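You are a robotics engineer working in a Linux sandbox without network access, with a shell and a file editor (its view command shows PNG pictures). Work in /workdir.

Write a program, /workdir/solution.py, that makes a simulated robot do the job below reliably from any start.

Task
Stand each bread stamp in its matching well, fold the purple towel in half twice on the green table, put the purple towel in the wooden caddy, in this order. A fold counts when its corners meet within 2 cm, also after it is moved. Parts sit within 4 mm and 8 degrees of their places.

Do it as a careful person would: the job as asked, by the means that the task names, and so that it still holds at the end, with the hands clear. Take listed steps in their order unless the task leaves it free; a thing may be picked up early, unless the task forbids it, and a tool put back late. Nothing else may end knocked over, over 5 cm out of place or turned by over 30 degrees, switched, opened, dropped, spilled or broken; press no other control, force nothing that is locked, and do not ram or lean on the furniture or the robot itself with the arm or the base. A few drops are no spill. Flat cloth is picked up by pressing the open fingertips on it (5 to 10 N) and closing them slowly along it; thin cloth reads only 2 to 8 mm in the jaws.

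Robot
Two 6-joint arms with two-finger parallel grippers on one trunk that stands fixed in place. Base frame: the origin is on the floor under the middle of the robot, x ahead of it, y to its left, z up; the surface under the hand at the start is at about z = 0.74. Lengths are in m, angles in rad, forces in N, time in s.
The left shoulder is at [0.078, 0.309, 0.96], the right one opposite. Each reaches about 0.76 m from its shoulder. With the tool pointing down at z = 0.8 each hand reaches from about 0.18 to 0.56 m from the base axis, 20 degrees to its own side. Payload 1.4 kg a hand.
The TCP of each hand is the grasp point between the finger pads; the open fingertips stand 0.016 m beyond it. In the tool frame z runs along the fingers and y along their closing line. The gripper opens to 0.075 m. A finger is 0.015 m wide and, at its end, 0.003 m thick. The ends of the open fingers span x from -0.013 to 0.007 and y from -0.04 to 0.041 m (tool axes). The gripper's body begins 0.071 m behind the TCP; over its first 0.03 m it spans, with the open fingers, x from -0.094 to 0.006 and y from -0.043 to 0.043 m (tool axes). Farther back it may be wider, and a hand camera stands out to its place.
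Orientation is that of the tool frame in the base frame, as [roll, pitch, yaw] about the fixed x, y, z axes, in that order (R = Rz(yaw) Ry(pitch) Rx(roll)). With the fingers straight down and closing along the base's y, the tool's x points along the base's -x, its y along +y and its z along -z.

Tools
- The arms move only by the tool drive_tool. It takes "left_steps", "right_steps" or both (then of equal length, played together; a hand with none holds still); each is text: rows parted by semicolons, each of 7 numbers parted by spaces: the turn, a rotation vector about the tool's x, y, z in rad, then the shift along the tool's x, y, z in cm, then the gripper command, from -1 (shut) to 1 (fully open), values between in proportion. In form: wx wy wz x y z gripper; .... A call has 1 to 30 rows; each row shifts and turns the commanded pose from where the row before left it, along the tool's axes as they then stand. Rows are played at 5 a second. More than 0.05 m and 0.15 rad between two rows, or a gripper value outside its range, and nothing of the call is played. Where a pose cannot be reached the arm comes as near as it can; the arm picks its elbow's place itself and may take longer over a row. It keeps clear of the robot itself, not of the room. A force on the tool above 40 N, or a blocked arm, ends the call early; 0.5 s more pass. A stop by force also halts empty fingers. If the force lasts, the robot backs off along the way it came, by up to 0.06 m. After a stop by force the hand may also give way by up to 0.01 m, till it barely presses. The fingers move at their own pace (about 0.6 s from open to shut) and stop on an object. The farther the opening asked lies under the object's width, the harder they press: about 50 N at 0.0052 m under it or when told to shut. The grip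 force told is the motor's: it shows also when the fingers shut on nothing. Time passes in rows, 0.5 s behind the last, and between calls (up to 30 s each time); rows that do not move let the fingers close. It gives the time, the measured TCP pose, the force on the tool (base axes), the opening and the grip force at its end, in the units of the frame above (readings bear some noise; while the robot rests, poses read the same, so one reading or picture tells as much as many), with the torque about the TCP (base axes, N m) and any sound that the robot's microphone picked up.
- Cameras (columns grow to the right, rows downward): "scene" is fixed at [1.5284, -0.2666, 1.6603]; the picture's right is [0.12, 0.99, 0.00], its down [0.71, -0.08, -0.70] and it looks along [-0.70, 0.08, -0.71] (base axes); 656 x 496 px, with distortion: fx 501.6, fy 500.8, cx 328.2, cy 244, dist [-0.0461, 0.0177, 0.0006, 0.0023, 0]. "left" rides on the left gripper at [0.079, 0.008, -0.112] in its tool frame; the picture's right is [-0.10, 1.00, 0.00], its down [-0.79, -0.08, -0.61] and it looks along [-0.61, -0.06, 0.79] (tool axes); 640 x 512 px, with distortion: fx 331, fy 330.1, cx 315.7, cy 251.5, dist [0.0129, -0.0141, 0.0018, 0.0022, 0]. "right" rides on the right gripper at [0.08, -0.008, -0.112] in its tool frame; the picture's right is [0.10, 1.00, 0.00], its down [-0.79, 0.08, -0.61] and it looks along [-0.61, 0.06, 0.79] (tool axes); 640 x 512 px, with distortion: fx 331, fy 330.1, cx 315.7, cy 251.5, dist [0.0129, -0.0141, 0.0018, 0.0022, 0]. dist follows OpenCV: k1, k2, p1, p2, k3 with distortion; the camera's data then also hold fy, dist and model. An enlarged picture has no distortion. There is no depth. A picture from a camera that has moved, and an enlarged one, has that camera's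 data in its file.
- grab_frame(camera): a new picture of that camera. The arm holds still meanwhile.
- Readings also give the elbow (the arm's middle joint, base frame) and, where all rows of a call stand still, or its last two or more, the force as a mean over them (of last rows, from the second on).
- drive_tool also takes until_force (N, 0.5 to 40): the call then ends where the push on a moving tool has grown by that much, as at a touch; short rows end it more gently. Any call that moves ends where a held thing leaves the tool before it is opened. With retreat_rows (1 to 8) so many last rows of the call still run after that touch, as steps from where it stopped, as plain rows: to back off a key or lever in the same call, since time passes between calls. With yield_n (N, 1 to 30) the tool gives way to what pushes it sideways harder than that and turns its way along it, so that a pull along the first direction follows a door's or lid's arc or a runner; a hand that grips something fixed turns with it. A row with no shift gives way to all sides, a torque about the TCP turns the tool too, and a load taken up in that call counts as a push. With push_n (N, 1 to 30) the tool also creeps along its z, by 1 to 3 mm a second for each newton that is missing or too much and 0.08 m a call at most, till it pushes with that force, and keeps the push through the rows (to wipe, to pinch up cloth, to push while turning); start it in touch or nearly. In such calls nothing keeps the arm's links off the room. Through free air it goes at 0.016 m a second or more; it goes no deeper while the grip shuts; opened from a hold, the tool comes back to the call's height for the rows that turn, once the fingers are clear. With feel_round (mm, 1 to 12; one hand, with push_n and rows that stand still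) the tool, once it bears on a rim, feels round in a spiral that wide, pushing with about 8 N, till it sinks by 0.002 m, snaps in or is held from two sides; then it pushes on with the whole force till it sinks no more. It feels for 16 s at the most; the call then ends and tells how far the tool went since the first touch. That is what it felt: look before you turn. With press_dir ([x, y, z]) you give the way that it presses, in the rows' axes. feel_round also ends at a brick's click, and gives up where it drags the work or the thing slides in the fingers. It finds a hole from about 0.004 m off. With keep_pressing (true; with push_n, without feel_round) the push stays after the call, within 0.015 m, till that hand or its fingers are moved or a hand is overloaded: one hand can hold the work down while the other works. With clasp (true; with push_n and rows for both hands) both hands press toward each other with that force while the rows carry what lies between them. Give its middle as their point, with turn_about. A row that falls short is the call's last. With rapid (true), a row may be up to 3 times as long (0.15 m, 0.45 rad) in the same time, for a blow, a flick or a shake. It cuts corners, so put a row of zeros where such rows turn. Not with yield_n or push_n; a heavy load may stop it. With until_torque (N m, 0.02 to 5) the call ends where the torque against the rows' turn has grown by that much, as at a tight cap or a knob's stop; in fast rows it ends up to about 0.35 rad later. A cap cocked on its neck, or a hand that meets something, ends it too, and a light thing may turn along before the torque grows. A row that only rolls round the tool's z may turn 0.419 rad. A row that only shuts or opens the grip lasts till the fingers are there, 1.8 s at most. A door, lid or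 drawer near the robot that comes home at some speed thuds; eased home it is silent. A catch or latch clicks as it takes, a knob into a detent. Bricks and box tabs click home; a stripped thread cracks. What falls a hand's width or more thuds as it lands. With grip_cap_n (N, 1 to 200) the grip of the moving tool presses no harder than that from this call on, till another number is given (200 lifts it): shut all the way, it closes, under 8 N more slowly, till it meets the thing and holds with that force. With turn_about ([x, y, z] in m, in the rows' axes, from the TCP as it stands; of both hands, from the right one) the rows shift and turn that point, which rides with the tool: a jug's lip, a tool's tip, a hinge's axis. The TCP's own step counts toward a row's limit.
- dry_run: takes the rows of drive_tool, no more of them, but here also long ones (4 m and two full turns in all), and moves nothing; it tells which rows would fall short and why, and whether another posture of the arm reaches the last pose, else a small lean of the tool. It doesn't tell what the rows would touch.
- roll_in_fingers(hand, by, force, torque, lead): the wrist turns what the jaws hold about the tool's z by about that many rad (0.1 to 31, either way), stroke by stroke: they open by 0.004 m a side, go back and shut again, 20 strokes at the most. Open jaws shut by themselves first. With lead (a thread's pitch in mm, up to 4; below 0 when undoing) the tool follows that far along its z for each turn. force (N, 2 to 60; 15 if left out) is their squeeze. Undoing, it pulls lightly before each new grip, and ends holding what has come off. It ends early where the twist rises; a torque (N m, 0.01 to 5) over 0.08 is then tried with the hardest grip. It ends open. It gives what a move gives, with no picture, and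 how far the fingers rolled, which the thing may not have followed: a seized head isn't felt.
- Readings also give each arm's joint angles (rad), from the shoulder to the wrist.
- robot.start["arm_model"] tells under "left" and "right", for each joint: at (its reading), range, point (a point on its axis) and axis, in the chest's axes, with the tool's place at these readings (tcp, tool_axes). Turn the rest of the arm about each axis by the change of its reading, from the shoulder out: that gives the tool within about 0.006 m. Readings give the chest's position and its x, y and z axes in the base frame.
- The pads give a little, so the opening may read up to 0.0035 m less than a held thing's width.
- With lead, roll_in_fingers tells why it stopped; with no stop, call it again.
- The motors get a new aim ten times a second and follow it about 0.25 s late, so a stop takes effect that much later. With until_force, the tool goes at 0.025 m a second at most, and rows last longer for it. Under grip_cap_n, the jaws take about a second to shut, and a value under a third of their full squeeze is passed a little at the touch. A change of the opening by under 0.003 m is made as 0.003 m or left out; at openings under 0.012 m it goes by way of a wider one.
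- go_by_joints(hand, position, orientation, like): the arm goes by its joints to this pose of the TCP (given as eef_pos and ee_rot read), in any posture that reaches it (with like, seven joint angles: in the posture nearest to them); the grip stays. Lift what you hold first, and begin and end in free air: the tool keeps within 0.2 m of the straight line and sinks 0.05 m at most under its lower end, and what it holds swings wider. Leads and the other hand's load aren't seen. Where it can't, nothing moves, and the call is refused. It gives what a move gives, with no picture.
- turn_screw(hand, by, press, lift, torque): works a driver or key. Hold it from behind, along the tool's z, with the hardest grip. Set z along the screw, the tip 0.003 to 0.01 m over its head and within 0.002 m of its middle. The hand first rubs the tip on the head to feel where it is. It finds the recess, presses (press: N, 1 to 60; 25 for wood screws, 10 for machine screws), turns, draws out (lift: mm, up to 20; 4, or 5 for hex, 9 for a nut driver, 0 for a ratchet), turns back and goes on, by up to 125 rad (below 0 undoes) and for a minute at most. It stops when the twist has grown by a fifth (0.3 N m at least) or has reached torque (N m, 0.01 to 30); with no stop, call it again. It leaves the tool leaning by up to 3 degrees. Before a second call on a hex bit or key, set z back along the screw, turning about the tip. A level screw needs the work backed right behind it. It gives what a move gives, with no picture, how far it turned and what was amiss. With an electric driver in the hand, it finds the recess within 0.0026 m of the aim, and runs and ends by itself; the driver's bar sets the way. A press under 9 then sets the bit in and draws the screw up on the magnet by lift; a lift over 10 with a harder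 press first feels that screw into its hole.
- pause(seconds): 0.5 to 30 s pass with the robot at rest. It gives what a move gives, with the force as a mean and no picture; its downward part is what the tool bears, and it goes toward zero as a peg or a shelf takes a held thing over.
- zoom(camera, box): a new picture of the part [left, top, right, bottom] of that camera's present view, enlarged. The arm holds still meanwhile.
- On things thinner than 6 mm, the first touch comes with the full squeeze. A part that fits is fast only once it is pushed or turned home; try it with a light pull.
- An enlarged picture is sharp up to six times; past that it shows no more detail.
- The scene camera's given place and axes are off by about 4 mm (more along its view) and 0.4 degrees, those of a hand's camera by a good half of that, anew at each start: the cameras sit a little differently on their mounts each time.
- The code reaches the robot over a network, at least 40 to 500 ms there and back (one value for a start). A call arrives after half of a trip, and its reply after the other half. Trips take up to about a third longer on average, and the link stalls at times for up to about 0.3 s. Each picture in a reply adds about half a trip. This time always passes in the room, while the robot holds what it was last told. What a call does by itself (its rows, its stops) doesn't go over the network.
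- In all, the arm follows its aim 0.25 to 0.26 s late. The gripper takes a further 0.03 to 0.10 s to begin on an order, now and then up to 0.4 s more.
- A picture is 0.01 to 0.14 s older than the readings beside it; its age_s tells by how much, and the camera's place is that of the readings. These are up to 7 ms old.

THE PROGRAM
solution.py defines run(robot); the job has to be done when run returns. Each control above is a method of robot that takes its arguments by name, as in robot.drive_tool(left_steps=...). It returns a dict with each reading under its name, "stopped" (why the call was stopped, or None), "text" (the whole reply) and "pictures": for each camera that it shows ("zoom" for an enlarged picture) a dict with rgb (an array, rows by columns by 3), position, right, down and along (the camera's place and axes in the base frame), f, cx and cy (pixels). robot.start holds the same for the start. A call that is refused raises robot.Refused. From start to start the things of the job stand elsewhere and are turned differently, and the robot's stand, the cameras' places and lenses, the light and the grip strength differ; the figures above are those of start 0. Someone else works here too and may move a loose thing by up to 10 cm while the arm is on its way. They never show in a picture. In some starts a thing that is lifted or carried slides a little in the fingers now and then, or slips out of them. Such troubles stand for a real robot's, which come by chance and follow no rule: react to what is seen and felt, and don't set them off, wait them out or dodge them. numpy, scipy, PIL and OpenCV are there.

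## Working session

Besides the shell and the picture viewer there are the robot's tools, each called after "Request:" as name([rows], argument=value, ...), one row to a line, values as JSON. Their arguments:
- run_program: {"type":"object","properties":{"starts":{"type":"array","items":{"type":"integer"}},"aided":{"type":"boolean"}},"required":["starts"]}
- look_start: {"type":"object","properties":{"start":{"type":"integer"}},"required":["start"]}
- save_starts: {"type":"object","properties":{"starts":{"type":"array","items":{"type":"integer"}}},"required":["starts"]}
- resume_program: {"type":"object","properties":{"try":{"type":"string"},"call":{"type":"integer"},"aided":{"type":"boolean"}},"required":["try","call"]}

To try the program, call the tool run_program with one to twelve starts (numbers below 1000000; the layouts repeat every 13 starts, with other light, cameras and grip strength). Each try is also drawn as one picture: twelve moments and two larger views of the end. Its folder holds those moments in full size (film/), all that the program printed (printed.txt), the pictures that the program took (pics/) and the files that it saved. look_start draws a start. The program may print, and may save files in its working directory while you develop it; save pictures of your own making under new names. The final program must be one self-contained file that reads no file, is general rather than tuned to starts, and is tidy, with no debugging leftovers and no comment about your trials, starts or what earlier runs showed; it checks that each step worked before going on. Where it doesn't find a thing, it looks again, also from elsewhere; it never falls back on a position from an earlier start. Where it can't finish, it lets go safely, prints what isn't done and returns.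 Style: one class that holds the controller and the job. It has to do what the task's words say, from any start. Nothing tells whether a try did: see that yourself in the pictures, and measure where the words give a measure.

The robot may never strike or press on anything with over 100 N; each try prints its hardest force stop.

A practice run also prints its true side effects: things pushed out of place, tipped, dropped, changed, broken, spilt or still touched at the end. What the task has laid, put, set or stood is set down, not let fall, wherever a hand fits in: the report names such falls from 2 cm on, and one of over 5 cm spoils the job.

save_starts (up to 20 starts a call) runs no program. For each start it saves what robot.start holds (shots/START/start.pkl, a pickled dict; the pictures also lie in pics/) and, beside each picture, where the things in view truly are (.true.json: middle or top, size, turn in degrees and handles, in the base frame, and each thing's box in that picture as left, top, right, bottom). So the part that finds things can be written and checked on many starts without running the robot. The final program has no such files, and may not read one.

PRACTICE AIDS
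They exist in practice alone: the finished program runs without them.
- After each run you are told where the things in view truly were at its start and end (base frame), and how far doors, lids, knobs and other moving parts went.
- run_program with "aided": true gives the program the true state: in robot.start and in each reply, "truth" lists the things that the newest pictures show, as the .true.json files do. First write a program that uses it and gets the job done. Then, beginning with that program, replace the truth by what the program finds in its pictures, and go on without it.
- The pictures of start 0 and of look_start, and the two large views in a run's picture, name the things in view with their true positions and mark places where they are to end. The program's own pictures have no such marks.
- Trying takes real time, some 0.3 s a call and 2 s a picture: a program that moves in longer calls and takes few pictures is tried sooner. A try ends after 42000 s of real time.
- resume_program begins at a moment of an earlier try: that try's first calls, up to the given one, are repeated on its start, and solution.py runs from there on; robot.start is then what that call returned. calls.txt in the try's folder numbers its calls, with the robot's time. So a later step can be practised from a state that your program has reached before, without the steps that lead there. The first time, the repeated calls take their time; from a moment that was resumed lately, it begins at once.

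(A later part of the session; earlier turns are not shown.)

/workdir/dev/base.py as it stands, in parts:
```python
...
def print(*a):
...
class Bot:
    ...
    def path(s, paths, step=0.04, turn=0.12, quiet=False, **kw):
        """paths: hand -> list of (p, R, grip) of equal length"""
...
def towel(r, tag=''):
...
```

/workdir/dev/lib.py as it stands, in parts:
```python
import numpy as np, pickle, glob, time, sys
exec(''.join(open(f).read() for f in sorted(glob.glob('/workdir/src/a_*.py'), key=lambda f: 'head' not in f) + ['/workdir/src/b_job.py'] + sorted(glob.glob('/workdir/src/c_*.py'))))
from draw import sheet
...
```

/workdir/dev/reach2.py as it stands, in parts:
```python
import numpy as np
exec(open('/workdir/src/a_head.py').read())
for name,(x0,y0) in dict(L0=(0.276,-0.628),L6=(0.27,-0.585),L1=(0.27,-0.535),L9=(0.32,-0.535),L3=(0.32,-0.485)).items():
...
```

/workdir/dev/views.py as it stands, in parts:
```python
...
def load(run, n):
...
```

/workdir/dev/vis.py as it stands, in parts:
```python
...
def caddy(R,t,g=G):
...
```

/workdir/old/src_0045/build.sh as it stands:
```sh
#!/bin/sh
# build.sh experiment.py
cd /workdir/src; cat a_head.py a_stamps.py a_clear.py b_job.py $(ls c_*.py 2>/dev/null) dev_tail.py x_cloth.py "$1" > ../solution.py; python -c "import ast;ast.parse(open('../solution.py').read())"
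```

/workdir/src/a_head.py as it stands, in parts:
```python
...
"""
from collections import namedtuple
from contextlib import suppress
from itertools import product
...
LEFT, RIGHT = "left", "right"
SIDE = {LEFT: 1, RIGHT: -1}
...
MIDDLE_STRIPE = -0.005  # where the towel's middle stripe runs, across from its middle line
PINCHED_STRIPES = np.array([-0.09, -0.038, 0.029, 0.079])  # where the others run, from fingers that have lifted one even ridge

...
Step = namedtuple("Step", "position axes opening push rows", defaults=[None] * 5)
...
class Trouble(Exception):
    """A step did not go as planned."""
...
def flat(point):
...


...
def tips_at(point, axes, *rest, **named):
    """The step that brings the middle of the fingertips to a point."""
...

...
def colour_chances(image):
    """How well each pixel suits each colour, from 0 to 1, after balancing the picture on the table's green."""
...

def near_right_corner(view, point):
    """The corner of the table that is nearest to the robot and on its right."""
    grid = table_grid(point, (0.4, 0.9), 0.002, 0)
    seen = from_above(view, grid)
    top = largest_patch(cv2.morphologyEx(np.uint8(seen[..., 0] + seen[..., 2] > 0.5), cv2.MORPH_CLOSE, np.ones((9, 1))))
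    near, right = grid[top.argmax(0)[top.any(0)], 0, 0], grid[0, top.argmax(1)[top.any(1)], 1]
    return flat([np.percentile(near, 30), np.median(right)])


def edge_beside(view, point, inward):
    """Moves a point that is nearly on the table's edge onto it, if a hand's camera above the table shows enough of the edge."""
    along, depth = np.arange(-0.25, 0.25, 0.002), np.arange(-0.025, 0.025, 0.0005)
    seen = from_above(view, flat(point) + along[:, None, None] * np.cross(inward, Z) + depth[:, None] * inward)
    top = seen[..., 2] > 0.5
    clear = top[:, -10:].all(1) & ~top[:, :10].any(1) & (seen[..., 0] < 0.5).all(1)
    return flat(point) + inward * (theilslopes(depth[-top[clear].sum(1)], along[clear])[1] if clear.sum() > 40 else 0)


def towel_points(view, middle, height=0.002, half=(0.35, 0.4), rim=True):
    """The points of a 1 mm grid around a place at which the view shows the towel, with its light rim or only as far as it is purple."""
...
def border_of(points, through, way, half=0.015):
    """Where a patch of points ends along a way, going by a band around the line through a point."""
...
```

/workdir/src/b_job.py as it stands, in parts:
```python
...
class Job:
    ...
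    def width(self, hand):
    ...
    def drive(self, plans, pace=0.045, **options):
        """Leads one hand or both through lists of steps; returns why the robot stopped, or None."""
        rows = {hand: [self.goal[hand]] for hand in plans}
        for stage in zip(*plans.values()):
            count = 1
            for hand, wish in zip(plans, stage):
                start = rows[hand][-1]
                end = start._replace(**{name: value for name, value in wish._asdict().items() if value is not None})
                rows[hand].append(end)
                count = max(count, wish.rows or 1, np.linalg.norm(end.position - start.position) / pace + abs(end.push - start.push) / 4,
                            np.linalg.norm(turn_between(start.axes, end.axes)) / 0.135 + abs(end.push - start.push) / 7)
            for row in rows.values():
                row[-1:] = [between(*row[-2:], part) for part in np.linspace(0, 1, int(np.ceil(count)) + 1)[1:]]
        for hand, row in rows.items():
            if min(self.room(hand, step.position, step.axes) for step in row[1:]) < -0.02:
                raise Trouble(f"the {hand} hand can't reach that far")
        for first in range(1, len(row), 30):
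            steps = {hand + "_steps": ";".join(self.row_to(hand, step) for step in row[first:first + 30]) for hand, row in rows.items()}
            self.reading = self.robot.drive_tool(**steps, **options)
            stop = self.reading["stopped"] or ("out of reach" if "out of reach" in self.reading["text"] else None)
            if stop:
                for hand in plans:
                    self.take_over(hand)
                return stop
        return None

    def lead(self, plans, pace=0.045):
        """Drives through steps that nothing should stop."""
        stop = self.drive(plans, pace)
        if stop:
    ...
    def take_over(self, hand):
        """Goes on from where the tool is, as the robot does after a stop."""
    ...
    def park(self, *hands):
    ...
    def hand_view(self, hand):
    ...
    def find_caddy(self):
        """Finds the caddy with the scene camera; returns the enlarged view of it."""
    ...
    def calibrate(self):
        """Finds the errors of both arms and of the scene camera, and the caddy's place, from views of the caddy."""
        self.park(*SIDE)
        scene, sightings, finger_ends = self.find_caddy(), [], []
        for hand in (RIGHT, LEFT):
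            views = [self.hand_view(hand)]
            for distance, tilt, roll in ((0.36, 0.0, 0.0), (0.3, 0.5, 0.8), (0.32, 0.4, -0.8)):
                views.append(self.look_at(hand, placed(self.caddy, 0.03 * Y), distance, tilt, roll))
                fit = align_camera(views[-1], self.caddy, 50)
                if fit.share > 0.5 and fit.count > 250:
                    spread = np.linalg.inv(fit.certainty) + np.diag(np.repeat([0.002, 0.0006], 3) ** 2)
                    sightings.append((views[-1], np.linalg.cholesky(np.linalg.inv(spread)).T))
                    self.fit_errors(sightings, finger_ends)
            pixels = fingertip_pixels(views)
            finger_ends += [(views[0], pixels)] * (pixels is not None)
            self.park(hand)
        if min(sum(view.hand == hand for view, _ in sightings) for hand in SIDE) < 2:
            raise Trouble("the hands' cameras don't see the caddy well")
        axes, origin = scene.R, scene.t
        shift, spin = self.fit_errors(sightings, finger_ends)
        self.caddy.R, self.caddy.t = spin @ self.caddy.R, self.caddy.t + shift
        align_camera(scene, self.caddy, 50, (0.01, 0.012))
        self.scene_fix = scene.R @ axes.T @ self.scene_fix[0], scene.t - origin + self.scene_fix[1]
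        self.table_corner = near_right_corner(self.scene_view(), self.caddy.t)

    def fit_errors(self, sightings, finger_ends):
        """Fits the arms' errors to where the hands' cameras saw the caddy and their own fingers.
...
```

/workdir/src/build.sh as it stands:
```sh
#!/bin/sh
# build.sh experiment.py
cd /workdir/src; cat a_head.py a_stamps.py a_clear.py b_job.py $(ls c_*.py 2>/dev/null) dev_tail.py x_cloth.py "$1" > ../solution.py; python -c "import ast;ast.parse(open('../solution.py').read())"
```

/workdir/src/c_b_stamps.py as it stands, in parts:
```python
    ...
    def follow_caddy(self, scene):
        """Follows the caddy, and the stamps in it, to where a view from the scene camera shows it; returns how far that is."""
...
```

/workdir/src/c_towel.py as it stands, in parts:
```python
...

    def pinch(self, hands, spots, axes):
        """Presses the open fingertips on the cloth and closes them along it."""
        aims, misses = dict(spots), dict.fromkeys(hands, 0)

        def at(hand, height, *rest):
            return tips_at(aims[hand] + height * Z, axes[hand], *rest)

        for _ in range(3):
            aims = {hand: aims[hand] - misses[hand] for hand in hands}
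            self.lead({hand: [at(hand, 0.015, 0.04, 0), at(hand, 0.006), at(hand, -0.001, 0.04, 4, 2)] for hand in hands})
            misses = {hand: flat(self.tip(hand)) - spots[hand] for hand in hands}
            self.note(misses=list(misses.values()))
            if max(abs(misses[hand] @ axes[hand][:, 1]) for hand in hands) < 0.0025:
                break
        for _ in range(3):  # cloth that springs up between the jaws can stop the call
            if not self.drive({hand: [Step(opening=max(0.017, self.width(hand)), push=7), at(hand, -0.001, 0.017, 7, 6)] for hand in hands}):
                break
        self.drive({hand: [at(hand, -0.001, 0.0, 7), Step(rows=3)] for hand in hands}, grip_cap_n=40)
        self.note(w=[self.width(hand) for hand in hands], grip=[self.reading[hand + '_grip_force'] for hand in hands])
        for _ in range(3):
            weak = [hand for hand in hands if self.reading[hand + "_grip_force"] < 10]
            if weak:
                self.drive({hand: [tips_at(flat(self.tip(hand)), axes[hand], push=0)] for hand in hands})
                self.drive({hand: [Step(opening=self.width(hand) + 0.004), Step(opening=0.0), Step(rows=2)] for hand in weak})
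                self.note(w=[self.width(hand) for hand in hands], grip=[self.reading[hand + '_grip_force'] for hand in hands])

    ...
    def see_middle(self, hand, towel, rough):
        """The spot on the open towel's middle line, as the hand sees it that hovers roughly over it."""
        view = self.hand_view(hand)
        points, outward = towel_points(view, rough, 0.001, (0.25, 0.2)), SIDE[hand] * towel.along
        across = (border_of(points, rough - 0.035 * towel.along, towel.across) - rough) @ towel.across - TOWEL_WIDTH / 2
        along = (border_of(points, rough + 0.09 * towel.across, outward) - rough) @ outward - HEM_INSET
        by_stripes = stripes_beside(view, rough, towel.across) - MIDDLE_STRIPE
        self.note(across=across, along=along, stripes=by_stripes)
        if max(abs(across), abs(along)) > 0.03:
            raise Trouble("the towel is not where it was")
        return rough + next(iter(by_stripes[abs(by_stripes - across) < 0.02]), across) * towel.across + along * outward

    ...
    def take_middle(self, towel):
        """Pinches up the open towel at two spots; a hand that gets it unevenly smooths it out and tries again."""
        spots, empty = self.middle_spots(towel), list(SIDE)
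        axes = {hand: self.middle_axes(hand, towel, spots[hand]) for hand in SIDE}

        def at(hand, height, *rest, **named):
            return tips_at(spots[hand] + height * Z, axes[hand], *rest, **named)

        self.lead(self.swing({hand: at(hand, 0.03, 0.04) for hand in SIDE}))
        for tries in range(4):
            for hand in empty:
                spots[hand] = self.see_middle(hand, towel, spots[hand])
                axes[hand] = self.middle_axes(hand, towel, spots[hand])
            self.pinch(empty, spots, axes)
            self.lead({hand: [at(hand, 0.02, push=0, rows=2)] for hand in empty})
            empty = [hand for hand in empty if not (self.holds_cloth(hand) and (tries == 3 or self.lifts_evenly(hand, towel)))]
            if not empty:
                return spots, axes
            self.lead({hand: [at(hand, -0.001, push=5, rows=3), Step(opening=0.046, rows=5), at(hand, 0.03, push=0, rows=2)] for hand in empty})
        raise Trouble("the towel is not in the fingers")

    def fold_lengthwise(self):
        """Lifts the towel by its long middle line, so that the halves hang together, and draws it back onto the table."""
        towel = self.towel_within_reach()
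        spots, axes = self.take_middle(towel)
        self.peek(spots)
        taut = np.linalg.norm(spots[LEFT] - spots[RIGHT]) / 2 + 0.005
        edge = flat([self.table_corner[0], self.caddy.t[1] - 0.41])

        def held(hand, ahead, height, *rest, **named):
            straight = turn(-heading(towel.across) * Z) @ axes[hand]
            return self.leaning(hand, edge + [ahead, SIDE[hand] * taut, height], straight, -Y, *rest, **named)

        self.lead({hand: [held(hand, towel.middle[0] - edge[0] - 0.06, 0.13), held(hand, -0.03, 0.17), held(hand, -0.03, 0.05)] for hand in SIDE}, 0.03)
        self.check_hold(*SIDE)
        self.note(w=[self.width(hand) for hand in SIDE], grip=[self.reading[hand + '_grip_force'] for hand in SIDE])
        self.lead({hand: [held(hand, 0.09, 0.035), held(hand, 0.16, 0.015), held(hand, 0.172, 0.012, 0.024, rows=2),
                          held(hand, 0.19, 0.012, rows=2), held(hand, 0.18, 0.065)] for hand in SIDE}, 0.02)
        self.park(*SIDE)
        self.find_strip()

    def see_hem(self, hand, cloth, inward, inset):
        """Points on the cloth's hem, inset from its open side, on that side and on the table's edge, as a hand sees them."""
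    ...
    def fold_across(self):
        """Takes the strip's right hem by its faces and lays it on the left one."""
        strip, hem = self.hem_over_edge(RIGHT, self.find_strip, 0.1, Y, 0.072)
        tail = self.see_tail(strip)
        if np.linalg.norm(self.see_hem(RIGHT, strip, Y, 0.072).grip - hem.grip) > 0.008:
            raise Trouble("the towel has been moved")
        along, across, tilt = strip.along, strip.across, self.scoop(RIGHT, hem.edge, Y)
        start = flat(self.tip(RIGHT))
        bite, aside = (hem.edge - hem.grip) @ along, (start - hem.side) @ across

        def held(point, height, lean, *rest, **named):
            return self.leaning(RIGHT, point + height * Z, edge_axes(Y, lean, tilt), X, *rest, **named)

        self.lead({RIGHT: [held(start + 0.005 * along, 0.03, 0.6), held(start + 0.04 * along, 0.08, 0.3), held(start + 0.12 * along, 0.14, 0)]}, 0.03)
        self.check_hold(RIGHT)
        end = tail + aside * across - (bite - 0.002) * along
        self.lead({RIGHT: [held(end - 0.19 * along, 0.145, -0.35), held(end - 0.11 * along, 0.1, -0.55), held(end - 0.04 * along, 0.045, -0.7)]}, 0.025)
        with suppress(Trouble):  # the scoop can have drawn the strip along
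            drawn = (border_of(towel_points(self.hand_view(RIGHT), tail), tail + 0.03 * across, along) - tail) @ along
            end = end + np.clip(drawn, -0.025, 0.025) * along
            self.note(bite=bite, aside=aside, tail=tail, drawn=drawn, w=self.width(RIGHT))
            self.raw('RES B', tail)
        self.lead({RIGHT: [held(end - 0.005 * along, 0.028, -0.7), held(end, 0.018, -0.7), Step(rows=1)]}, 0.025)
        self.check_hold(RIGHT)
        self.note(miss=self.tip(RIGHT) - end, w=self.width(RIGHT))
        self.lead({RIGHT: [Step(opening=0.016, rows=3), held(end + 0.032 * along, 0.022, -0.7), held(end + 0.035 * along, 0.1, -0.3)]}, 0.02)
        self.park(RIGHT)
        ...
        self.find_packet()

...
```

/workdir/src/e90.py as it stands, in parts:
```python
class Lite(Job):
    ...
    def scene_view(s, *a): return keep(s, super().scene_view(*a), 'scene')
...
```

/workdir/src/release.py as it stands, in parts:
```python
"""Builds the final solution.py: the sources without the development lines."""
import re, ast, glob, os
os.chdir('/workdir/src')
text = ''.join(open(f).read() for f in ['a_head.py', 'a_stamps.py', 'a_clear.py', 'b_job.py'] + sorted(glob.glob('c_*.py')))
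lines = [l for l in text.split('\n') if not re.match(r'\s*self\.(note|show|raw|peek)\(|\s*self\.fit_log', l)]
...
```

```bash
cd /workdir && python - <<'EOF'
def sub(p, a, b):
    s = open(p).read(); assert s.count(a) == 1, (p, a, s.count(a)); open(p, 'w').write(s.replace(a, b))
T, H, J = 'src/c_towel.py', 'src/a_head.py', 'src/b_job.py'
sub(H, 'from collections import namedtuple\n', 'import re\nfrom collections import namedtuple\n')
sub(J, '''                    self.take_over(hand)
                return stop
''', '''                    self.take_over(hand)
                lost = re.search(r"row (\\d+).*left the tool", stop)
                index = min(first + int(lost[1]), len(row) - 1) if lost else None
                if lost and all(row[index].opening for row in rows.values()):  # cloth has only brushed the open fingers
                    return self.drive({hand: row[index:] for hand, row in rows.items()}, pace, **options)
                return stop
''')
sub(T, '''        for _ in range(3):  # cloth that springs up between the jaws can stop the call
            if not self.drive({hand: [Step(opening=max(0.017, self.width(hand)), push=7), at(hand, -0.001, 0.017, 7, 6)] for hand in hands}):
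                break
        self.drive({hand: [at(hand, -0.001, 0.0, 7), Step(rows=3)] for hand in hands}, grip_cap_n=40)
''', '''        self.drive({hand: [Step(opening=max(0.017, self.width(hand)), push=push), at(hand, -0.001, 0.017, rows=6)] for hand in hands})
        self.drive({hand: [at(hand, -0.001, 0.0, push), Step(rows=3)] for hand in hands}, grip_cap_n=40)
''')
sub(T, '''        def at(hand, height, *rest):
            return tips_at(aims[hand] + height * Z, axes[hand], *rest)
''', '''        def at(hand, height, *rest, **named):
            return tips_at(aims[hand] + height * Z, axes[hand], *rest, **named)
''')
sub(T, 'def pinch(self, hands, spots, axes):', 'def pinch(self, hands, spots, axes, push):')
sub(T, 'self.pinch(empty, spots, axes)', 'self.pinch(empty, spots, axes, 7 + tries)')
sub(T, 'border_of(points, rough + 0.09 * towel.across, outward)', 'border_of(points, rough - 0.07 * towel.across, outward)')
sub(H, 'PINCHED_STRIPES = np.array([-0.09, -0.038, 0.029, 0.079])', 'PINCHED_STRIPES = np.array([-0.084, -0.035, 0.025, 0.072])')
sub(T, '''            drawn = (border_of(towel_points(self.hand_view(RIGHT), tail), tail + 0.03 * across, along) - tail) @ along
            end = end + np.clip(drawn, -0.025, 0.025) * along
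''', '''            beside = tail + 0.03 * across
            drawn = (border_of(towel_points(self.hand_view(RIGHT), beside, 0.002, (0.035, 0.035)), beside, along) - tail) @ along
            end = end + drawn * along * (abs(drawn) < 0.025)
''')
sub(H, '''    near, right = grid[top.argmax(0)[top.any(0)], 0, 0], grid[0, top.argmax(1)[top.any(1)], 1]
    return flat([np.percentile(near, 30), np.median(right)])
''', '''    bare = top & (cv2.dilate(seen[..., 0], np.ones((7, 7))) < 0.5)  # the towel may hang over either edge
    near, right = top.argmax(0), top.argmax(1)
    near, right = near[bare[near, range(len(near))]], right[bare[range(len(right)), right]]
    if not len(near) or not len(right):
        raise Trouble("the table's edges are not seen")
    return flat([np.percentile(grid[near, 0, 0], 30), np.median(grid[0, right, 1])])
''')
sub(H, 'np.arange(-0.025, 0.025, 0.0005)', 'np.arange(-0.035, 0.035, 0.0005)')
EOF
cat > /tmp/c.py <<'EOF'
import sys; sys.path.insert(0, '/workdir/dev')
from views import *
import os
for run in sorted(glob.glob('/workdir/runs/1[3-5]*')):
    fs = [f for f in sorted(glob.glob(run + '/0[12]*_scene.view'))]
    for f in fs:
        d = pickle.load(open(f, 'rb')); v = d['view']
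        if v.K[0, 0] < 600 and d.get('caddy') is not None and d['corner'] is None:
            v.image = v.rgb.astype(np.float32); v.chance = colour_chances(v.image)
            c = near_right_corner(v, d['caddy'].t); print(os.path.basename(run), ((c - d['caddy'].t)[:2] * 1000).round()); break
EOF
python /tmp/c.py | paste - - - -
```

```text
135_start1003 [-202. -724.]	135_start1005 [-204. -720.]	135_start1006 [-202. -720.]	135_start1007 [-204. -724.]
139_start1005 [-204. -720.]	139_start1006 [-202. -720.]	140_start1001 [-210. -730.]	140_start1004 [-208. -722.]
140_start1005 [-204. -720.]	140_start1008 [-208. -732.]	140_start1009 [-202. -728.]	142_start1001 [-210. -730.]
142_start1008 [-208. -732.]	142_start1011 [-206. -724.]	156_start1001 [-210. -730.]	156_start1003 [-202. -724.]
156_start1005 [-204. -720.]	156_start1006 [-202. -720.]	156_start1012 [-206. -764.]	156_start1013 [-208. -722.]
```

```bash
cd /workdir && ls runs/156_start1012/0[12]*scene.view; python dev/views.py 156_start1012 2 1 20
```

```text
runs/156_start1012/020_scene.view
runs/156_start1012/021_scene.view
runs/156_start1012/027_scene.view
```

View /workdir/v/a.png

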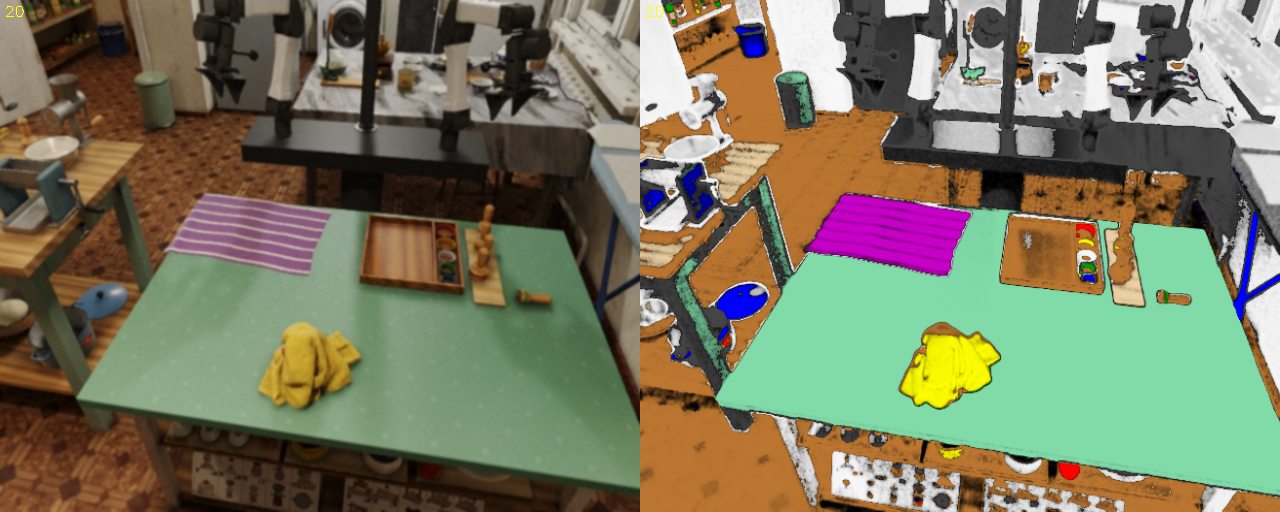

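```bash
cd /workdir && cat > dev/sub.py <<'EOF'
def sub(p, a, b):
    s = open(p).read(); assert s.count(a) == 1, (p, a, s.count(a)); open(p, 'w').write(s.replace(a, b))
T, H, J, A, B = ['/workdir/src/' + f for f in ('c_towel.py', 'a_head.py', 'b_job.py', 'c_a_stamps.py', 'c_b_stamps.py')]
EOF
python - <<'EOF'
exec(open('/workdir/dev/sub.py').read())
sub(H, '''    return flat([np.percentile(grid[near, 0, 0], 30), np.median(grid[0, right, 1])])
''', '''    return flat([commonest(grid[near, 0, 0]), commonest(grid[0, right, 1])])
''')
sub(H, '''def near_right_corner(''', '''def commonest(lengths):
    """The mean of the largest group of lengths that agree within millimetres."""
    alike = abs(lengths[:, None] - lengths) < 0.005
    return lengths[alike[alike.sum(1).argmax()]].mean()


def near_right_corner(''')
EOF
python /tmp/c.py | paste - - - -
```

```text
135_start1003 [-201. -721.]	135_start1005 [-204. -719.]	135_start1006 [-202. -720.]	135_start1007 [-203. -725.]
139_start1005 [-204. -719.]	139_start1006 [-202. -719.]	140_start1001 [-210. -730.]	140_start1004 [-207. -722.]
140_start1005 [-204. -719.]	140_start1008 [-205. -732.]	140_start1009 [-202. -729.]	142_start1001 [-210. -730.]
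142_start1008 [-206. -732.]	142_start1011 [-204. -724.]	156_start1001 [-210. -730.]	156_start1003 [-201. -720.]
156_start1005 [-204. -719.]	156_start1006 [-202. -719.]	156_start1012 [-207. -719.]	156_start1013 [-206. -722.]
```

```bash
cd /workdir && python - <<'EOF'
import glob, pickle, os, numpy as np
from types import SimpleNamespace as Record
last=None
for f in sorted(glob.glob('runs/156_start1012/*.view')):
    d=pickle.load(open(f,'rb')); t=d['truth'].get('wooden caddy')
    c=t and tuple(t['centre'])
    if c!=last: print(os.path.basename(f), c, 'prev', prev if last else None)
    last=c; prev=os.path.basename(f)
EOF
sed -n '/fold_lengthwise/,/fold_across/p' runs/156_start1012/log.txt | grep -v routes | cut -c1-100 | sed 's/  */ /g' | head -30; cat runs/156_start1012/printed.txt | head
```

```text
002_scene.view (0.52, 0.19, 0.755) prev None
029_left.view (0.457, 0.192, 0.755) prev 027_scene.view
===== fold_lengthwise 20 real 131
TOWEL flat #21 [[0.659, -0.096, 0.741], [0.343, -0.072, 0.742], [0.307, -0.532, 0.741], [0.622, -0.5
 found [ 0.4925 -0.3116 0.74 ] [ 0.4828 -0.3133 0.7385] -0.056193459834379116 True
 note #21 lean 3.1416
 note #21 slide [ 0.0997 -0.0056 -0.995 ] jaws [0.0562 0.9984 0. ] shift [0. 0.0982 0. ] 
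TOWEL flat #27 [[0.663, 0.007, 0.741], [0.346, 0.03, 0.742], [0.311, -0.43, 0.741], [0.625, -0.454, 
 found [ 0.4916 -0.211 0.74 ] [ 0.4862 -0.2117 0.7413] -0.07745515953543555 True
 note #27 lean 0.32
 note #29 across 0.005 along -0.0098 stripes [-0.104 -0.0522 -0.0005 0.0515 0.1023]
 note #30 across -0.0144 along -0.0068 stripes [-0.1132 -0.063 -0.0125 0.037 0.0863 0.133 ]
 note #31 misses [[ 0.0004 0.0021 0. ]
 [-0.003 -0.001 0. ]]
 note #32 misses [[-0.0014 -0.0007 0. ]
 [ 0.0005 -0.001 0. ]]
 note #34 w [0.0021 0.0021] grip [36.9 36.1]
 note #36 up [-0.0875 -0.0357 0.0015 0.027 0.0773 0.1273] w 0.0021 lean 0.3602 room 0.1209
 note #37 up [-0.0842 -0.0345 0.0265 0.0743 0.1233] w 0.0021 lean 0.0073 room 0.7866
 note #38 w [0.0021 0.0021] grip [37.1 36.8]
TOWEL seen #41 [[0.335, 0.002, 0.741], [0.329, 0.002, 0.743], [0.351, -0.457, 0.743], [0.347, -0.459
===== fold_across 41 real 392
```

```bash
cd /workdir && python - <<'EOF'
exec(open('/workdir/dev/sub.py').read())
sub(J, '''        if min(sum(view.hand == hand for view, _ in sightings) for hand in SIDE) < 2:
''', '''        if self.follow_caddy(self.scene_view(self.caddy.t, 0.62)) > 0:
            raise Trouble("the caddy has been moved")
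        if min(sum(view.hand == hand for view, _ in sightings) for hand in SIDE) < 2:
''')
sub(J, '''        self.park(*SIDE)
        scene, sightings, finger_ends = self.find_caddy(), [], []
''', '''        self.park(*SIDE)
        scene, sightings, finger_ends = self.find_caddy(), [], []
        self.fit_errors(sightings, finger_ends)
''')
EOF
sed -n '/def let_go/,/def attempt/p' src/c_towel.py | head -3; sh src/build.sh e90.py; cat dev/ends.py; cat src/f.sh
```

```text
    def let_go(self):
        """Sets down what the hands hold, opens them and brings them to rest."""
        self.set_stamp_down()
"""python dev/ends.py '<pasted corners>' : spread of four corners"""
import sys, numpy as np
for a in sys.argv[1:]:
    C = np.array(eval(a)); print(np.round(1000 * np.linalg.norm(C[:, None] - C[None], axis=2).max(), 1), (1000 * (C[:0:-1] - C[0])).round().astype(int).tolist())
#!/bin/sh
# compact log of the last N full runs
cd /workdir; date; for d in $(ls -dtr runs/* | tail -${1:-1}); do echo "== $d $(tail -n 1 $d/calls.txt)"; grep '^CAL\|=====\|TOWEL seen\|TOWEL flat\|PRINT\|length.*angle\|TEXT\| SET \|grip\|RES\|note.*shift.*score\|^real\|note.* bite\|note.* miss ' $d/log.txt | grep -v 'caddy_share 0.[6-9]' | sed 's/  */ /g; s/TOWEL seen //; s/\[\[0.*\]\] 1-0/1-0/; s/ note //; s/loop,closed,up //; s/ 0\. \]/]/g; s/est-true.*true-well/true-well/; s/\(CAL off [^]]*\]\).*chi \([0-9.]*\).*/\1 chi \2/' | awk '{k=$0; sub(/^#[0-9]+/,"",k); if (k!=p) print; p=k}' | cut -c1-140; grep -A30 Traceback $d/printed.txt | grep -v '\^\|~~' | cut -c1-160 | tail -5; done
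```

Request:
run_program(starts=[1001,1003,1005,1006,1012,1013])

```text
start 1001: the program ran to its end; ended at 578 s after 281 calls; force stops 0; side effects: bc medium on the floor; picture: runs/157_start1001/film.png
truly, at the start (base frame, m): wooden caddy middle [0.476, 0.097, 0.755], turned 89.0 degrees; smallest bread stamp middle [0.487, 0.3, 0.796], turned 90.0 degrees; small bread stamp middle [0.647, 0.314, 0.796], turned 8.0 degrees; medium bread stamp middle [0.314, 0.441, 0.757], turned -160.0 degrees; large bread stamp middle [0.426, 0.3, 0.796], turned 90.0 degrees; largest bread stamp middle [0.559, 0.333, 0.796], turned -11.0 degrees; purple towel middle [0.459, -0.414, 0.74], its own corners [[0.664, -0.215, 0.741], [0.353, -0.155, 0.742], [0.262, -0.606, 0.741], [0.573, -0.655, 0.715]], 100% lying open; green table top [0.67, -0.03, 0.74], turned 90.0 degrees; wooden caddy top [0.476, 0.061, 0.748], turned 89.0 degrees; stamp board middle [0.49, 0.3, 0.745], turned 90.0 degrees
truly, at the end (base frame, m): wooden caddy middle [0.522, 0.234, 0.755], turned 111.0 degrees; smallest bread stamp middle [0.595, 0.369, 0.794], turned 104.0 degrees; small bread stamp middle [0.551, 0.353, 0.794], turned -72.0 degrees; large bread stamp middle [0.45, 0.314, 0.794], turned 76.0 degrees; largest bread stamp middle [0.389, 0.292, 0.794], turned 28.0 degrees; purple towel middle [0.459, -0.414, 0.74], its own corners [[0.664, -0.215, 0.741], [0.353, -0.155, 0.742], [0.262, -0.606, 0.741], [0.573, -0.655, 0.715]], 100% lying open; green table top [0.67, -0.03, 0.74], turned 90.0 degrees; wooden caddy top [0.535, 0.2, 0.748], turned 111.0 degrees; stamp board middle [0.423, 0.415, 0.745], turned 115.0 degrees
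truly, parts that move: iron heat dial turns from 0 (shut) to 270 (open) degrees: 0 at the start, 0 to 0 on the way, 0 at the end
Looking again: the fingers missed the medium stamp.
Looking again: there is no way to take the medium stamp.
Looking again: the medium stamp did not stay as it was set.
Looking again: a hand was stopped: stopped in row 4 (left hand): the arm was blocked; the commanded pose is now the measured one.
Stopped: not every stamp stands in its well.
Looking again: the medium stamp is not where it was.
Looking again: the fingers missed the small stamp.
Stopped: row 1 steps farther than a row can; nothing moved.
Looking again: the caddy is not where it was.
Looking again: the left hand can't reach that far.
Looking again: the fingers missed the medium stamp.
Looking again: there is no way to take the medium stamp.
Stopped: not every stamp stands in its well.
Not done: standing the stamps in their wells, the towel's first fold, the towel's second fold, putting the towel in the caddy, the last check of the stamps.

start 1003: the program ran to its end; ended at 388 s after 213 calls; force stops 0; side effects: none; picture: runs/157_start1003/film.png
truly, at the start (base frame, m): wooden caddy middle [0.47, 0.19, 0.755], turned 90.0 degrees; smallest bread stamp middle [0.493, 0.374, 0.796], turned -91.0 degrees; small bread stamp middle [0.628, 0.4, 0.796], turned 91.0 degrees; medium bread stamp middle [0.335, 0.413, 0.796], turned -56.0 degrees; large bread stamp middle [0.475, 0.545, 0.759], turned 2.0 degrees; largest bread stamp middle [0.557, 0.398, 0.796], turned 91.0 degrees; purple towel middle [0.407, -0.353, 0.736], its own corners [[0.596, -0.141, 0.741], [0.281, -0.103, 0.742], [0.254, -0.528, 0.69], [0.537, -0.535, 0.675]], 93%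 lying open; green table top [0.67, 0.07, 0.74], turned 90.0 degrees; wooden caddy top [0.47, 0.154, 0.748], turned 90.0 degrees; stamp board middle [0.493, 0.397, 0.745], turned 91.0 degrees; iron middle [0.43, 0.95, 0.935], turned 90.0 degrees; creased white napkin middle [0.128, 0.951, 0.86], its own corners [[0.282, 0.813, 0.86], [0.285, 1.075, 0.86], [-0.018, 1.083, 0.86], [-0.021, 0.821, 0.86]], 100% lying open
truly, at the end (base frame, m): wooden caddy middle [0.47, 0.19, 0.755], turned 90.0 degrees; smallest bread stamp middle [0.586, 0.291, 0.794], turned -130.0 degrees; small bread stamp middle [0.54, 0.291, 0.794], turned 121.0 degrees; medium bread stamp middle [0.489, 0.291, 0.794], turned -95.0 degrees; large bread stamp middle [0.41, 0.316, 0.779], turned 35.0 degrees; largest bread stamp middle [0.367, 0.291, 0.794], turned 32.0 degrees; purple towel middle [0.478, 0.146, 0.754], its own corners [[0.353, 0.065, 0.749], [0.358, 0.058, 0.752], [0.354, 0.071, 0.753], [0.59, 0.076, 0.749]], 28% lying open; green table top [0.67, 0.07, 0.74], turned 90.0 degrees; wooden caddy top [0.47, 0.154, 0.748], turned 90.0 degrees; stamp board middle [0.493, 0.397, 0.745], turned 91.0 degrees
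truly, parts that move: noodle machine crank turns from 0 (shut) to 360 (open) degrees: -0 at the start, -0 to -0 on the way, -0 at the end
Looking again: the large stamp did not stay as it was set.
Done.

start 1005: the program ran to its end; ended at 361 s after 185 calls; force stops 0; side effects: none; picture: runs/157_start1005/film.png
truly, at the start (base frame, m): wooden caddy middle [0.47, 0.19, 0.755], turned 90.0 degrees; smallest bread stamp middle [0.479, 0.393, 0.796], turned 92.0 degrees; small bread stamp middle [0.612, 0.428, 0.796], turned 101.0 degrees; medium bread stamp middle [0.341, 0.416, 0.796], turned -164.0 degrees; large bread stamp middle [0.418, 0.391, 0.796], turned 92.0 degrees; largest bread stamp middle [0.546, 0.395, 0.796], turned 92.0 degrees; purple towel middle [0.457, -0.304, 0.741], its own corners [[0.643, -0.087, 0.741], [0.329, -0.055, 0.742], [0.278, -0.513, 0.741], [0.593, -0.545, 0.74]], 100% lying open; green table top [0.67, 0.07, 0.74], turned 90.0 degrees; wooden caddy top [0.47, 0.154, 0.748], turned 90.0 degrees; stamp board middle [0.482, 0.393, 0.745], turned 92.0 degrees
truly, at the end (base frame, m): wooden caddy middle [0.47, 0.19, 0.755], turned 90.0 degrees; smallest bread stamp middle [0.587, 0.291, 0.794], turned 52.0 degrees; small bread stamp middle [0.539, 0.291, 0.794], turned 101.0 degrees; medium bread stamp middle [0.489, 0.292, 0.794], turned 146.0 degrees; large bread stamp middle [0.431, 0.291, 0.794], turned 62.0 degrees; largest bread stamp middle [0.367, 0.291, 0.794], turned 22.0 degrees; purple towel middle [0.464, 0.154, 0.752], its own corners [[0.362, 0.078, 0.749], [0.362, 0.072, 0.751], [0.355, 0.076, 0.751], [0.358, 0.072, 0.754]], 27% lying open; green table top [0.67, 0.07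, 0.74], turned 90.0 degrees; wooden caddy top [0.47, 0.154, 0.748], turned 90.0 degrees; stamp board middle [0.482, 0.393, 0.745], turned 92.0 degrees
truly, parts that move: noodle machine crank turns from 0 (shut) to 360 (open) degrees: -0 at the start, -0 to -0 on the way, -0 at the end
Done.

start 1006: the program ran to its end; ended at 401 s after 234 calls; force stops 0; side effects: none; picture: runs/157_start1006/film.png
truly, at the start (base frame, m): wooden caddy middle [0.52, 0.24, 0.755], turned 90.0 degrees; smallest bread stamp middle [0.541, 0.426, 0.796], turned -157.0 degrees; small bread stamp middle [0.774, 0.491, 0.755], turned -108.0 degrees; medium bread stamp middle [0.382, 0.438, 0.796], turned 47.0 degrees; large bread stamp middle [0.475, 0.438, 0.796], turned -77.0 degrees; largest bread stamp middle [0.6, 0.453, 0.796], turned 92.0 degrees; purple towel middle [0.512, -0.275, 0.74], its own corners [[0.678, -0.043, 0.741], [0.361, -0.037, 0.742], [0.351, -0.497, 0.734], [0.667, -0.501, 0.73]], 100% lying open; green table top [0.72, 0.12, 0.74], turned 90.0 degrees; wooden caddy top [0.52, 0.204, 0.748], turned 90.0 degrees; stamp board middle [0.536, 0.451, 0.745], turned 92.0 degrees
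truly, at the end (base frame, m): wooden caddy middle [0.52, 0.24, 0.755], turned 90.0 degrees; smallest bread stamp middle [0.636, 0.341, 0.794], turned 154.0 degrees; small bread stamp middle [0.589, 0.341, 0.794], turned -104.0 degrees; medium bread stamp middle [0.538, 0.342, 0.794], turned 47.0 degrees; large bread stamp middle [0.481, 0.34, 0.794], turned -97.0 degrees; largest bread stamp middle [0.416, 0.34, 0.794], turned 23.0 degrees; purple towel middle [0.521, 0.204, 0.752], its own corners [[0.415, 0.127, 0.749], [0.412, 0.122, 0.751], [0.416, 0.126, 0.752], [0.418, 0.123, 0.754]], 27% lying open; green table top [0.72, 0.12, 0.74], turned 90.0 degrees; wooden caddy top [0.52, 0.204, 0.748], turned 90.0 degrees; stamp board middle [0.536, 0.451, 0.745], turned 92.0 degrees
truly, parts that move: noodle machine crank turns from 0 (shut) to 360 (open) degrees: -0 at the start, -0 to -0 on the way, -0 at the end
Done.

start 1012: the program ran to its end; ended at 403 s after 212 calls; force stops 0; side effects: none; picture: runs/157_start1012/film.png
truly, at the start (base frame, m): wooden caddy middle [0.52, 0.19, 0.755], turned 90.0 degrees; smallest bread stamp middle [0.531, 0.396, 0.796], turned 90.0 degrees; small bread stamp middle [0.661, 0.51, 0.756], turned -175.0 degrees; medium bread stamp middle [0.385, 0.414, 0.796], turned -115.0 degrees; large bread stamp middle [0.47, 0.396, 0.796], turned 90.0 degrees; largest bread stamp middle [0.593, 0.374, 0.796], turned -87.0 degrees; purple towel middle [0.479, -0.318, 0.74], its own corners [[0.659, -0.096, 0.741], [0.343, -0.072, 0.742], [0.307, -0.532, 0.741], [0.622, -0.553, 0.73]], 100% lying open; green table top [0.72, 0.07, 0.74], turned 90.0 degrees; wooden caddy top [0.52, 0.154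, 0.748], turned 90.0 degrees; stamp board middle [0.534, 0.396, 0.745], turned 90.0 degrees
truly, at the end (base frame, m): wooden caddy middle [0.52, 0.19, 0.755], turned 90.0 degrees; smallest bread stamp middle [0.636, 0.291, 0.794], turned 101.0 degrees; small bread stamp middle [0.59, 0.29, 0.794], turned 8.0 degrees; medium bread stamp middle [0.539, 0.29, 0.794], turned -125.0 degrees; large bread stamp middle [0.48, 0.292, 0.794], turned 61.0 degrees; largest bread stamp middle [0.417, 0.29, 0.794], turned -146.0 degrees; purple towel middle [0.524, 0.153, 0.752], its own corners [[0.419, 0.075, 0.749], [0.416, 0.071, 0.751], [0.418, 0.078, 0.752], [0.419, 0.073, 0.755]], 26% lying open; green table top [0.72, 0.07, 0.74], turned 90.0 degrees; wooden caddy top [0.52, 0.154, 0.748], turned 90.0 degrees; stamp board middle [0.534, 0.396, 0.745], turned 90.0 degrees
truly, parts that move: noodle machine crank turns from 0 (shut) to 360 (open) degrees: -0 at the start, -0 to -0 on the way, -0 at the end
Done.

start 1013: the program ran to its end; ended at 519 s after 283 calls; force stops 0; side effects: none; picture: runs/157_start1013/film.png
truly, at the start (base frame, m): wooden caddy middle [0.47, 0.14, 0.755], turned 90.0 degrees; smallest bread stamp middle [0.495, 0.346, 0.796], turned 87.0 degrees; small bread stamp middle [0.657, 0.445, 0.755], turned -15.0 degrees; medium bread stamp middle [0.348, 0.49, 0.757], turned 4.0 degrees; large bread stamp middle [0.435, 0.384, 0.796], turned 110.0 degrees; largest bread stamp middle [0.57, 0.37, 0.796], turned 2.0 degrees; purple towel middle [0.466, -0.408, 0.737], its own corners [[0.58, -0.149, 0.741], [0.269, -0.211, 0.742], [0.357, -0.593, 0.663], [0.666, -0.597, 0.728]], 94% lying open; green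 table top [0.67, 0.02, 0.74], turned 90.0 degrees; wooden caddy top [0.47, 0.104, 0.748], turned 90.0 degrees; stamp board middle [0.498, 0.346, 0.745], turned 87.0 degrees
truly, at the end (base frame, m): wooden caddy middle [0.47, 0.14, 0.755], turned 90.0 degrees; smallest bread stamp middle [0.587, 0.241, 0.794], turned 77.0 degrees; small bread stamp middle [0.54, 0.241, 0.794], turned 15.0 degrees; medium bread stamp middle [0.488, 0.24, 0.794], turned 136.0 degrees; large bread stamp middle [0.431, 0.24, 0.794], turned 70.0 degrees; largest bread stamp middle [0.366, 0.241, 0.794], turned 32.0 degrees; purple towel middle [0.467, 0.104, 0.758], its own corners [[0.351, 0.036, 0.749], [0.345, 0.069, 0.749], [0.359, 0.053, 0.752], [0.351, 0.036, 0.751]], 26% lying open; green table top [0.67, 0.02, 0.74], turned 90.0 degrees; wooden caddy top [0.47, 0.104, 0.748], turned 90.0 degrees; stamp board middle [0.498, 0.346, 0.745], turned 87.0 degrees
truly, parts that move: iron heat dial turns from 0 (shut) to 270 (open) degrees: 0 at the start, 0 to 0 on the way, 0 at the end; noodle machine crank turns from 0 (shut) to 360 (open) degrees: -0 at the start, -0 to -0 on the way, -0 at the end
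Looking again: the fingers missed the small stamp.
Looking again: a hand was stopped: stopped in row 6 (left hand): the held thing left the tool; the commanded pose is now the measured one.
Looking again: the small stamp did not stay as it was set.
Stopped: a hand was stopped: stopped in row 3 (right hand): the held thing left the tool; the commanded pose is now the measured one.
Done.
```

```bash
cd /workdir; grep -v "routes\|note.* caddy \|note.* fix \|note.* over" runs/157_start1001/log.txt | sed 's/  */ /g' | cut -c1-170 | head -120
```

```text
===== calibrate 0 t 0.0 real 0
 note #20 caddy_share 0.6136 moved [-0.0001 -0.0001 0. ] shift [0 0] score 0.8210999965667725
CAL [0.4781 0.0951 0.74 ] -0.016243072942287128 [ 0.2679 -0.6353 0.74 ] chi 0.42
===== stand_stamps 21 t 40.8 real 154
 note #22 caddy_share 0.9104 moved [-0.0002 -0.0001 0. ] shift [0 0] score 0.824999988079071
 note #24 kind 0 score 1.0617 seated 0.0042 off [-0.0009 -0.0009 0.0019]
 note #24 kind 4 score 1.0961 seated 0.0177 off [0.004 0.0018 0.0029]
 note #24 kind 3 score 1.47 seated 0.0586 off [-0.0005 0.0001 0.0043]
 note #24 kind 2 score 0.2509 seated 0.063 off [ 0.0002 0.0002 -0.0043]
 note #24 kind 1 score 1.3902 seated 0.0423 off [-0. -0.0008 -0.001 ]
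 note #26 kind 2 score 0.6106 seated 0.0559 off [-0.0008 -0.0007 -0.003 ]
TAKE #26 4 cost 0.01 0.066 az 0 tilt 18
 note #28 seen 0.7869 count 48 shift [ 0.0011 0.0034 -0.0006] way [ 0.0015 -0.0037 1. ]
 note #33 held 0.6196 first 0.6196 count 57
 note #35 held 0.6825 first 0.6825 count 86
 note #41 left 0.869 count 73 values [-0.0015 -0.0005 -0.0007 -0.0035 -0.0096 0.0001] well [-0.001 -0.0006 -0.0007]
TAKE #41 3 cost 0.11 0.066 az -9 tilt 28
 note #43 seen 0.94 count 94 shift [0.0041 0.0029 0.0006] way [-0.004 -0.0028 1. ]
 note #48 held 0.6483 first 0.6483 count 94
 note #50 held 0.4776 first 0.4776 count 64
 note #55 held 0.6723 first 0.2476 count 4
 note #58 held 0.5317 first 0.5317 count 67
 note #65 left 0.8523 count 75 values [-0.0012 -0.0007 -0.0006 0.0081 -0.0406 0.0002] well [ 0.0008 -0.0003 -0.0006]
TAKE #65 1 cost 0.01 0.066 az -38 tilt 19
 note #67 seen 0.8713 count 88 shift [ 0.0014 0.0037 -0.0008] way [-0.0007 -0.0062 1. ]
 note #72 held 0.8333 first 0.8333 count 105
 note #74 held 0.8489 first 0.8489 count 118
 note #79 left 0.6786 count 76 values [-0.0004 0.0015 0.0023 0.0279 0.0087 -0.0001] well [-0.0008 0.0029 0.0024]
TAKE #79 0 cost 0.01 0.066 az -4 tilt 19
 note #81 seen 0.8718 count 102 shift [ 0.0023 0.0051 -0.0002] way [-0.0106 -0.0061 0.9999]
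 note #87 held 0.6988 first 0.6988 count 116
 note #89 held 0.8 first 0.8 count 96
 note #93 left 0.9468 count 89 values [-0.0011 0.0002 0.0018 -0.0016 -0.0125 0.0005] well [-0.0004 0.0001 0.0018]
TAKE #93 2 cost 3.73 0.018 az -20 tilt 20
 note #95 seen 0.5333 count 16 shift [-0.0014 0.0088 -0.0125] way [ 0.6451 -0.7175 -0.2626]
PRINT Looking again: the fingers missed the medium stamp.
 note #103 caddy_share 0.9234 moved [ 0.0072 -0.0259 -0. ] shift [-10 12] score 0.6973000168800354
 note #105 kind 0 score 0.0097 seated 0.7877 off [ 0.001 0.0009 -0.0004]
 note #105 kind 4 score 0.0933 seated 1.1588 off [-0.0005 -0.0014 -0.0008]
 note #105 kind 3 score 0.0248 seated 1.0699 off [-0.0007 0.0006 -0.0007]
 note #105 kind 2 score 0.1925 seated 0.0372 off [-0.0005 -0.0022 -0.0044]
 note #105 kind 1 score 0.0381 seated 0.8685 off [-0.0003 0.0004 -0.0005]
 note #107 kind 2 score 0.6055 seated 0.0395 off [-0.0003 -0.0019 -0.0024]
PRINT Looking again: there is no way to take the medium stamp.
 note #109 caddy_share 0.9778 moved [-0. 0.0001 0. ] shift [0 0] score 0.878600001335144
 note #111 kind 0 score 0.0145 seated 0.9588 off [ 0.0012 0.0007 -0.0004]
 note #111 kind 4 score 0.2115 seated 1.1639 off [-0.0003 -0.0016 -0.0007]
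 note #111 kind 3 score 0.0597 seated 1.1402 off [-0.0006 0.0007 -0.0005]
 note #111 kind 2 score 0.2987 seated 0.0302 off [-0.0005 -0.0024 -0.0034]
 note #111 kind 1 score 0.0396 seated 0.8893 off [-0.0001 0.0005 -0.0005]
 note #113 kind 2 score 0.6059 seated 0.0409 off [-0.0014 -0.0028 -0.0028]
TAKE #113 2 cost 4.87 0.018 az -9 tilt 7
 note #115 seen 0.4857 count 17 shift [-0.0001 0.008 -0.0053] way [ 0.7812 -0.5722 -0.2496]
 note #128 left 0.0 count 0 values [ 0.0001 -0.0004 0.0003 0.0079 0.0065 0.0058] well [-0.1136 0.3601 0.012 ]
PRINT Looking again: the medium stamp did not stay as it was set.
 note #130 caddy_share 0.9352 moved [ 0.0101 -0.0205 0. ] shift [-8 8] score 0.4424999952316284
 note #132 kind 0 score 0.0143 seated 0.8263 off [ 0.0014 -0.002 -0.0001]
 note #132 kind 4 score 0.2045 seated 1.4119 off [-0.0002 0.0002 -0.0007]
 note #132 kind 3 score 0.6486 seated 0.1192 off [-0.0009 0.002 0.0029]
 note #132 kind 2 score 0.2366 seated 0.0297 off [ 0.0005 -0.0023 -0.0021]
 note #132 kind 1 score 0.0464 seated 0.8928 off [-0.0006 0.0003 -0.0005]
 note #134 kind 2 score 0.7755 seated 0.0317 off [-0.0007 -0.0012 -0.002 ]
TAKE #134 3 cost 0.59 0.066 az 126 tilt -32
 note #136 seen 0.7099 count 93 shift [-0.0005 0.0091 0.0019] way [-0.6063 0.7918 -0.0741]
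 TEXT 137 the left forearm leant on something, up to 17 N stops so far: 1 stopped in row 4 (left hand): the arm was blocked; the commanded pose is now the measured one
PRINT Looking again: a hand was stopped: stopped in row 4 (left hand): the arm was blocked; the commanded pose is now the measured one.
 TEXT 138 stops so far: 1
PRINT Stopped: not every stamp stands in its well.
 TEXT 139 stops so far: 1
 TEXT 140 stops so far: 1
 TEXT 141 stops so far: 1
 note #142 caddy_share 0.9815 moved [0.0001 0. 0. ] shift [0 0] score 0.9053000211715698
 TEXT 143 stops so far: 1
 note #144 kind 0 score 0.0198 seated 0.8294 off [ 0.0004 -0.0005 -0.0008]
 note #144 kind 4 score 0.2317 seated 1.3451 off [-0.0008 -0.0005 -0.0009]
 note #144 kind 3 score 0.5131 seated 0.026 off [-0.0017 0.0021 0.0059]
 note #144 kind 2 score 0.3032 seated 0.0222 off [-0.0002 0.0007 -0.005 ]
 note #144 kind 1 score 0.0554 seated 0.7739 off [-0.0007 0.0003 -0.0008]
TAKE #144 2 cost 0.86 0.066 az -22 tilt -29
 TEXT 145 stops so far: 1
 note #146 seen 0.0504 count 7 shift [-0.0094 0.0056 -0.0014] way [ 0.9122 -0.39 -0.1256]
PRINT Looking again: the medium stamp is not where it was.
 TEXT 147 stops so far: 1
 note #148 caddy_share 0.9802 moved [0.0001 0. 0. ] shift [0 0] score 0.9047999978065491
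 TEXT 149 stops so far: 1
 note #150 kind 0 score 0.0147 seated 0.8239 off [ 0.0007 -0.0009 -0.0005]
 note #150 kind 4 score 0.2139 seated 1.38 off [-0.0002 -0.0001 -0.0007]
 note #150 kind 3 score 0.4431 seated 0.0258 off [-0.0016 0.0013 0.0061]
 note #150 kind 2 score 0.2612 seated 0.0238 off [-0.0006 0.0001 -0.0021]
 note #150 kind 1 score 0.0429 seated 0.7842 off [-0.0005 0.0002 -0.0006]
 TEXT 151 stops so far: 1
 note #152 kind 2 score 0.9501 seated 0.049 off [ 0.0001 0.0015 -0.0051]
TAKE #152 3 cost 1.59 0.066 az 126 tilt -32
 TEXT 153 stops so far: 1
 note #154 seen 0.7 count 91 shift [-0.0004 0.0088 0.0024] way [-0.6014 0.7956 -0.0729]
 TEXT 155 the left forearm leant on something, up to 16 N stops so far: 1
 TEXT 156 the left forearm leant on something, up to 22 N stops so far: 1
 TEXT 157 the left forearm leant on something, up to 26 N stops so far: 1
 TEXT 158 the left forearm leant on something, up to 29 N stops so far: 1
 TEXT 159 the left forearm leant on something, up to 31 N stops so far: 1
 TEXT 160 the left forearm leant on something, up to 33 N stops so far: 1
PRINT Looking again: the fingers missed the small stamp.
 TEXT 161 stops so far: 1
 note #162 caddy_share 0.9815 moved [0.0001 0. 0. ] shift [0 0] score 0.9046000242233276
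 TEXT 163 stops so far: 1
 note #164 kind 0 score 0.0363 seated 0.8236 off [ 0.001 -0.0011 0.0002]
 note #164 kind 4 score 0.1481 seated 1.4743 off [-0. -0.0006 -0.0007]
 note #164 kind 3 score 0.6214 seated 0.0193 off [-0.0008 0.0007 0.004 ]
 note #164 kind 2 score 0.5891 seated 0.0166 off [-0.0042 -0.0034 0.0024]
 note #164 kind 1 score 0.0792 seated 0.6265 off [ 0.0004 0.0007 -0.0006]
TAKE #164 2 cost 1.32 0.066 az -58 tilt -35
 TEXT 165 stops so far: 1
 note #166 seen 0.1807 count 15 shift [-0.0016 0.0015 0. ] way [ 0.5782 -0.8061 -0.1257]
 TEXT 167 stops so far: 1
 TEXT 168 stops so far: 1
 TEXT 169 stops so far: 1
 TEXT 170 stops so far: 1
 TEXT 171 stops so far: 1
 TEXT 172 stops so far: 1
PRINT Stopped: row 1 steps farther than a row can; nothing moved.
```

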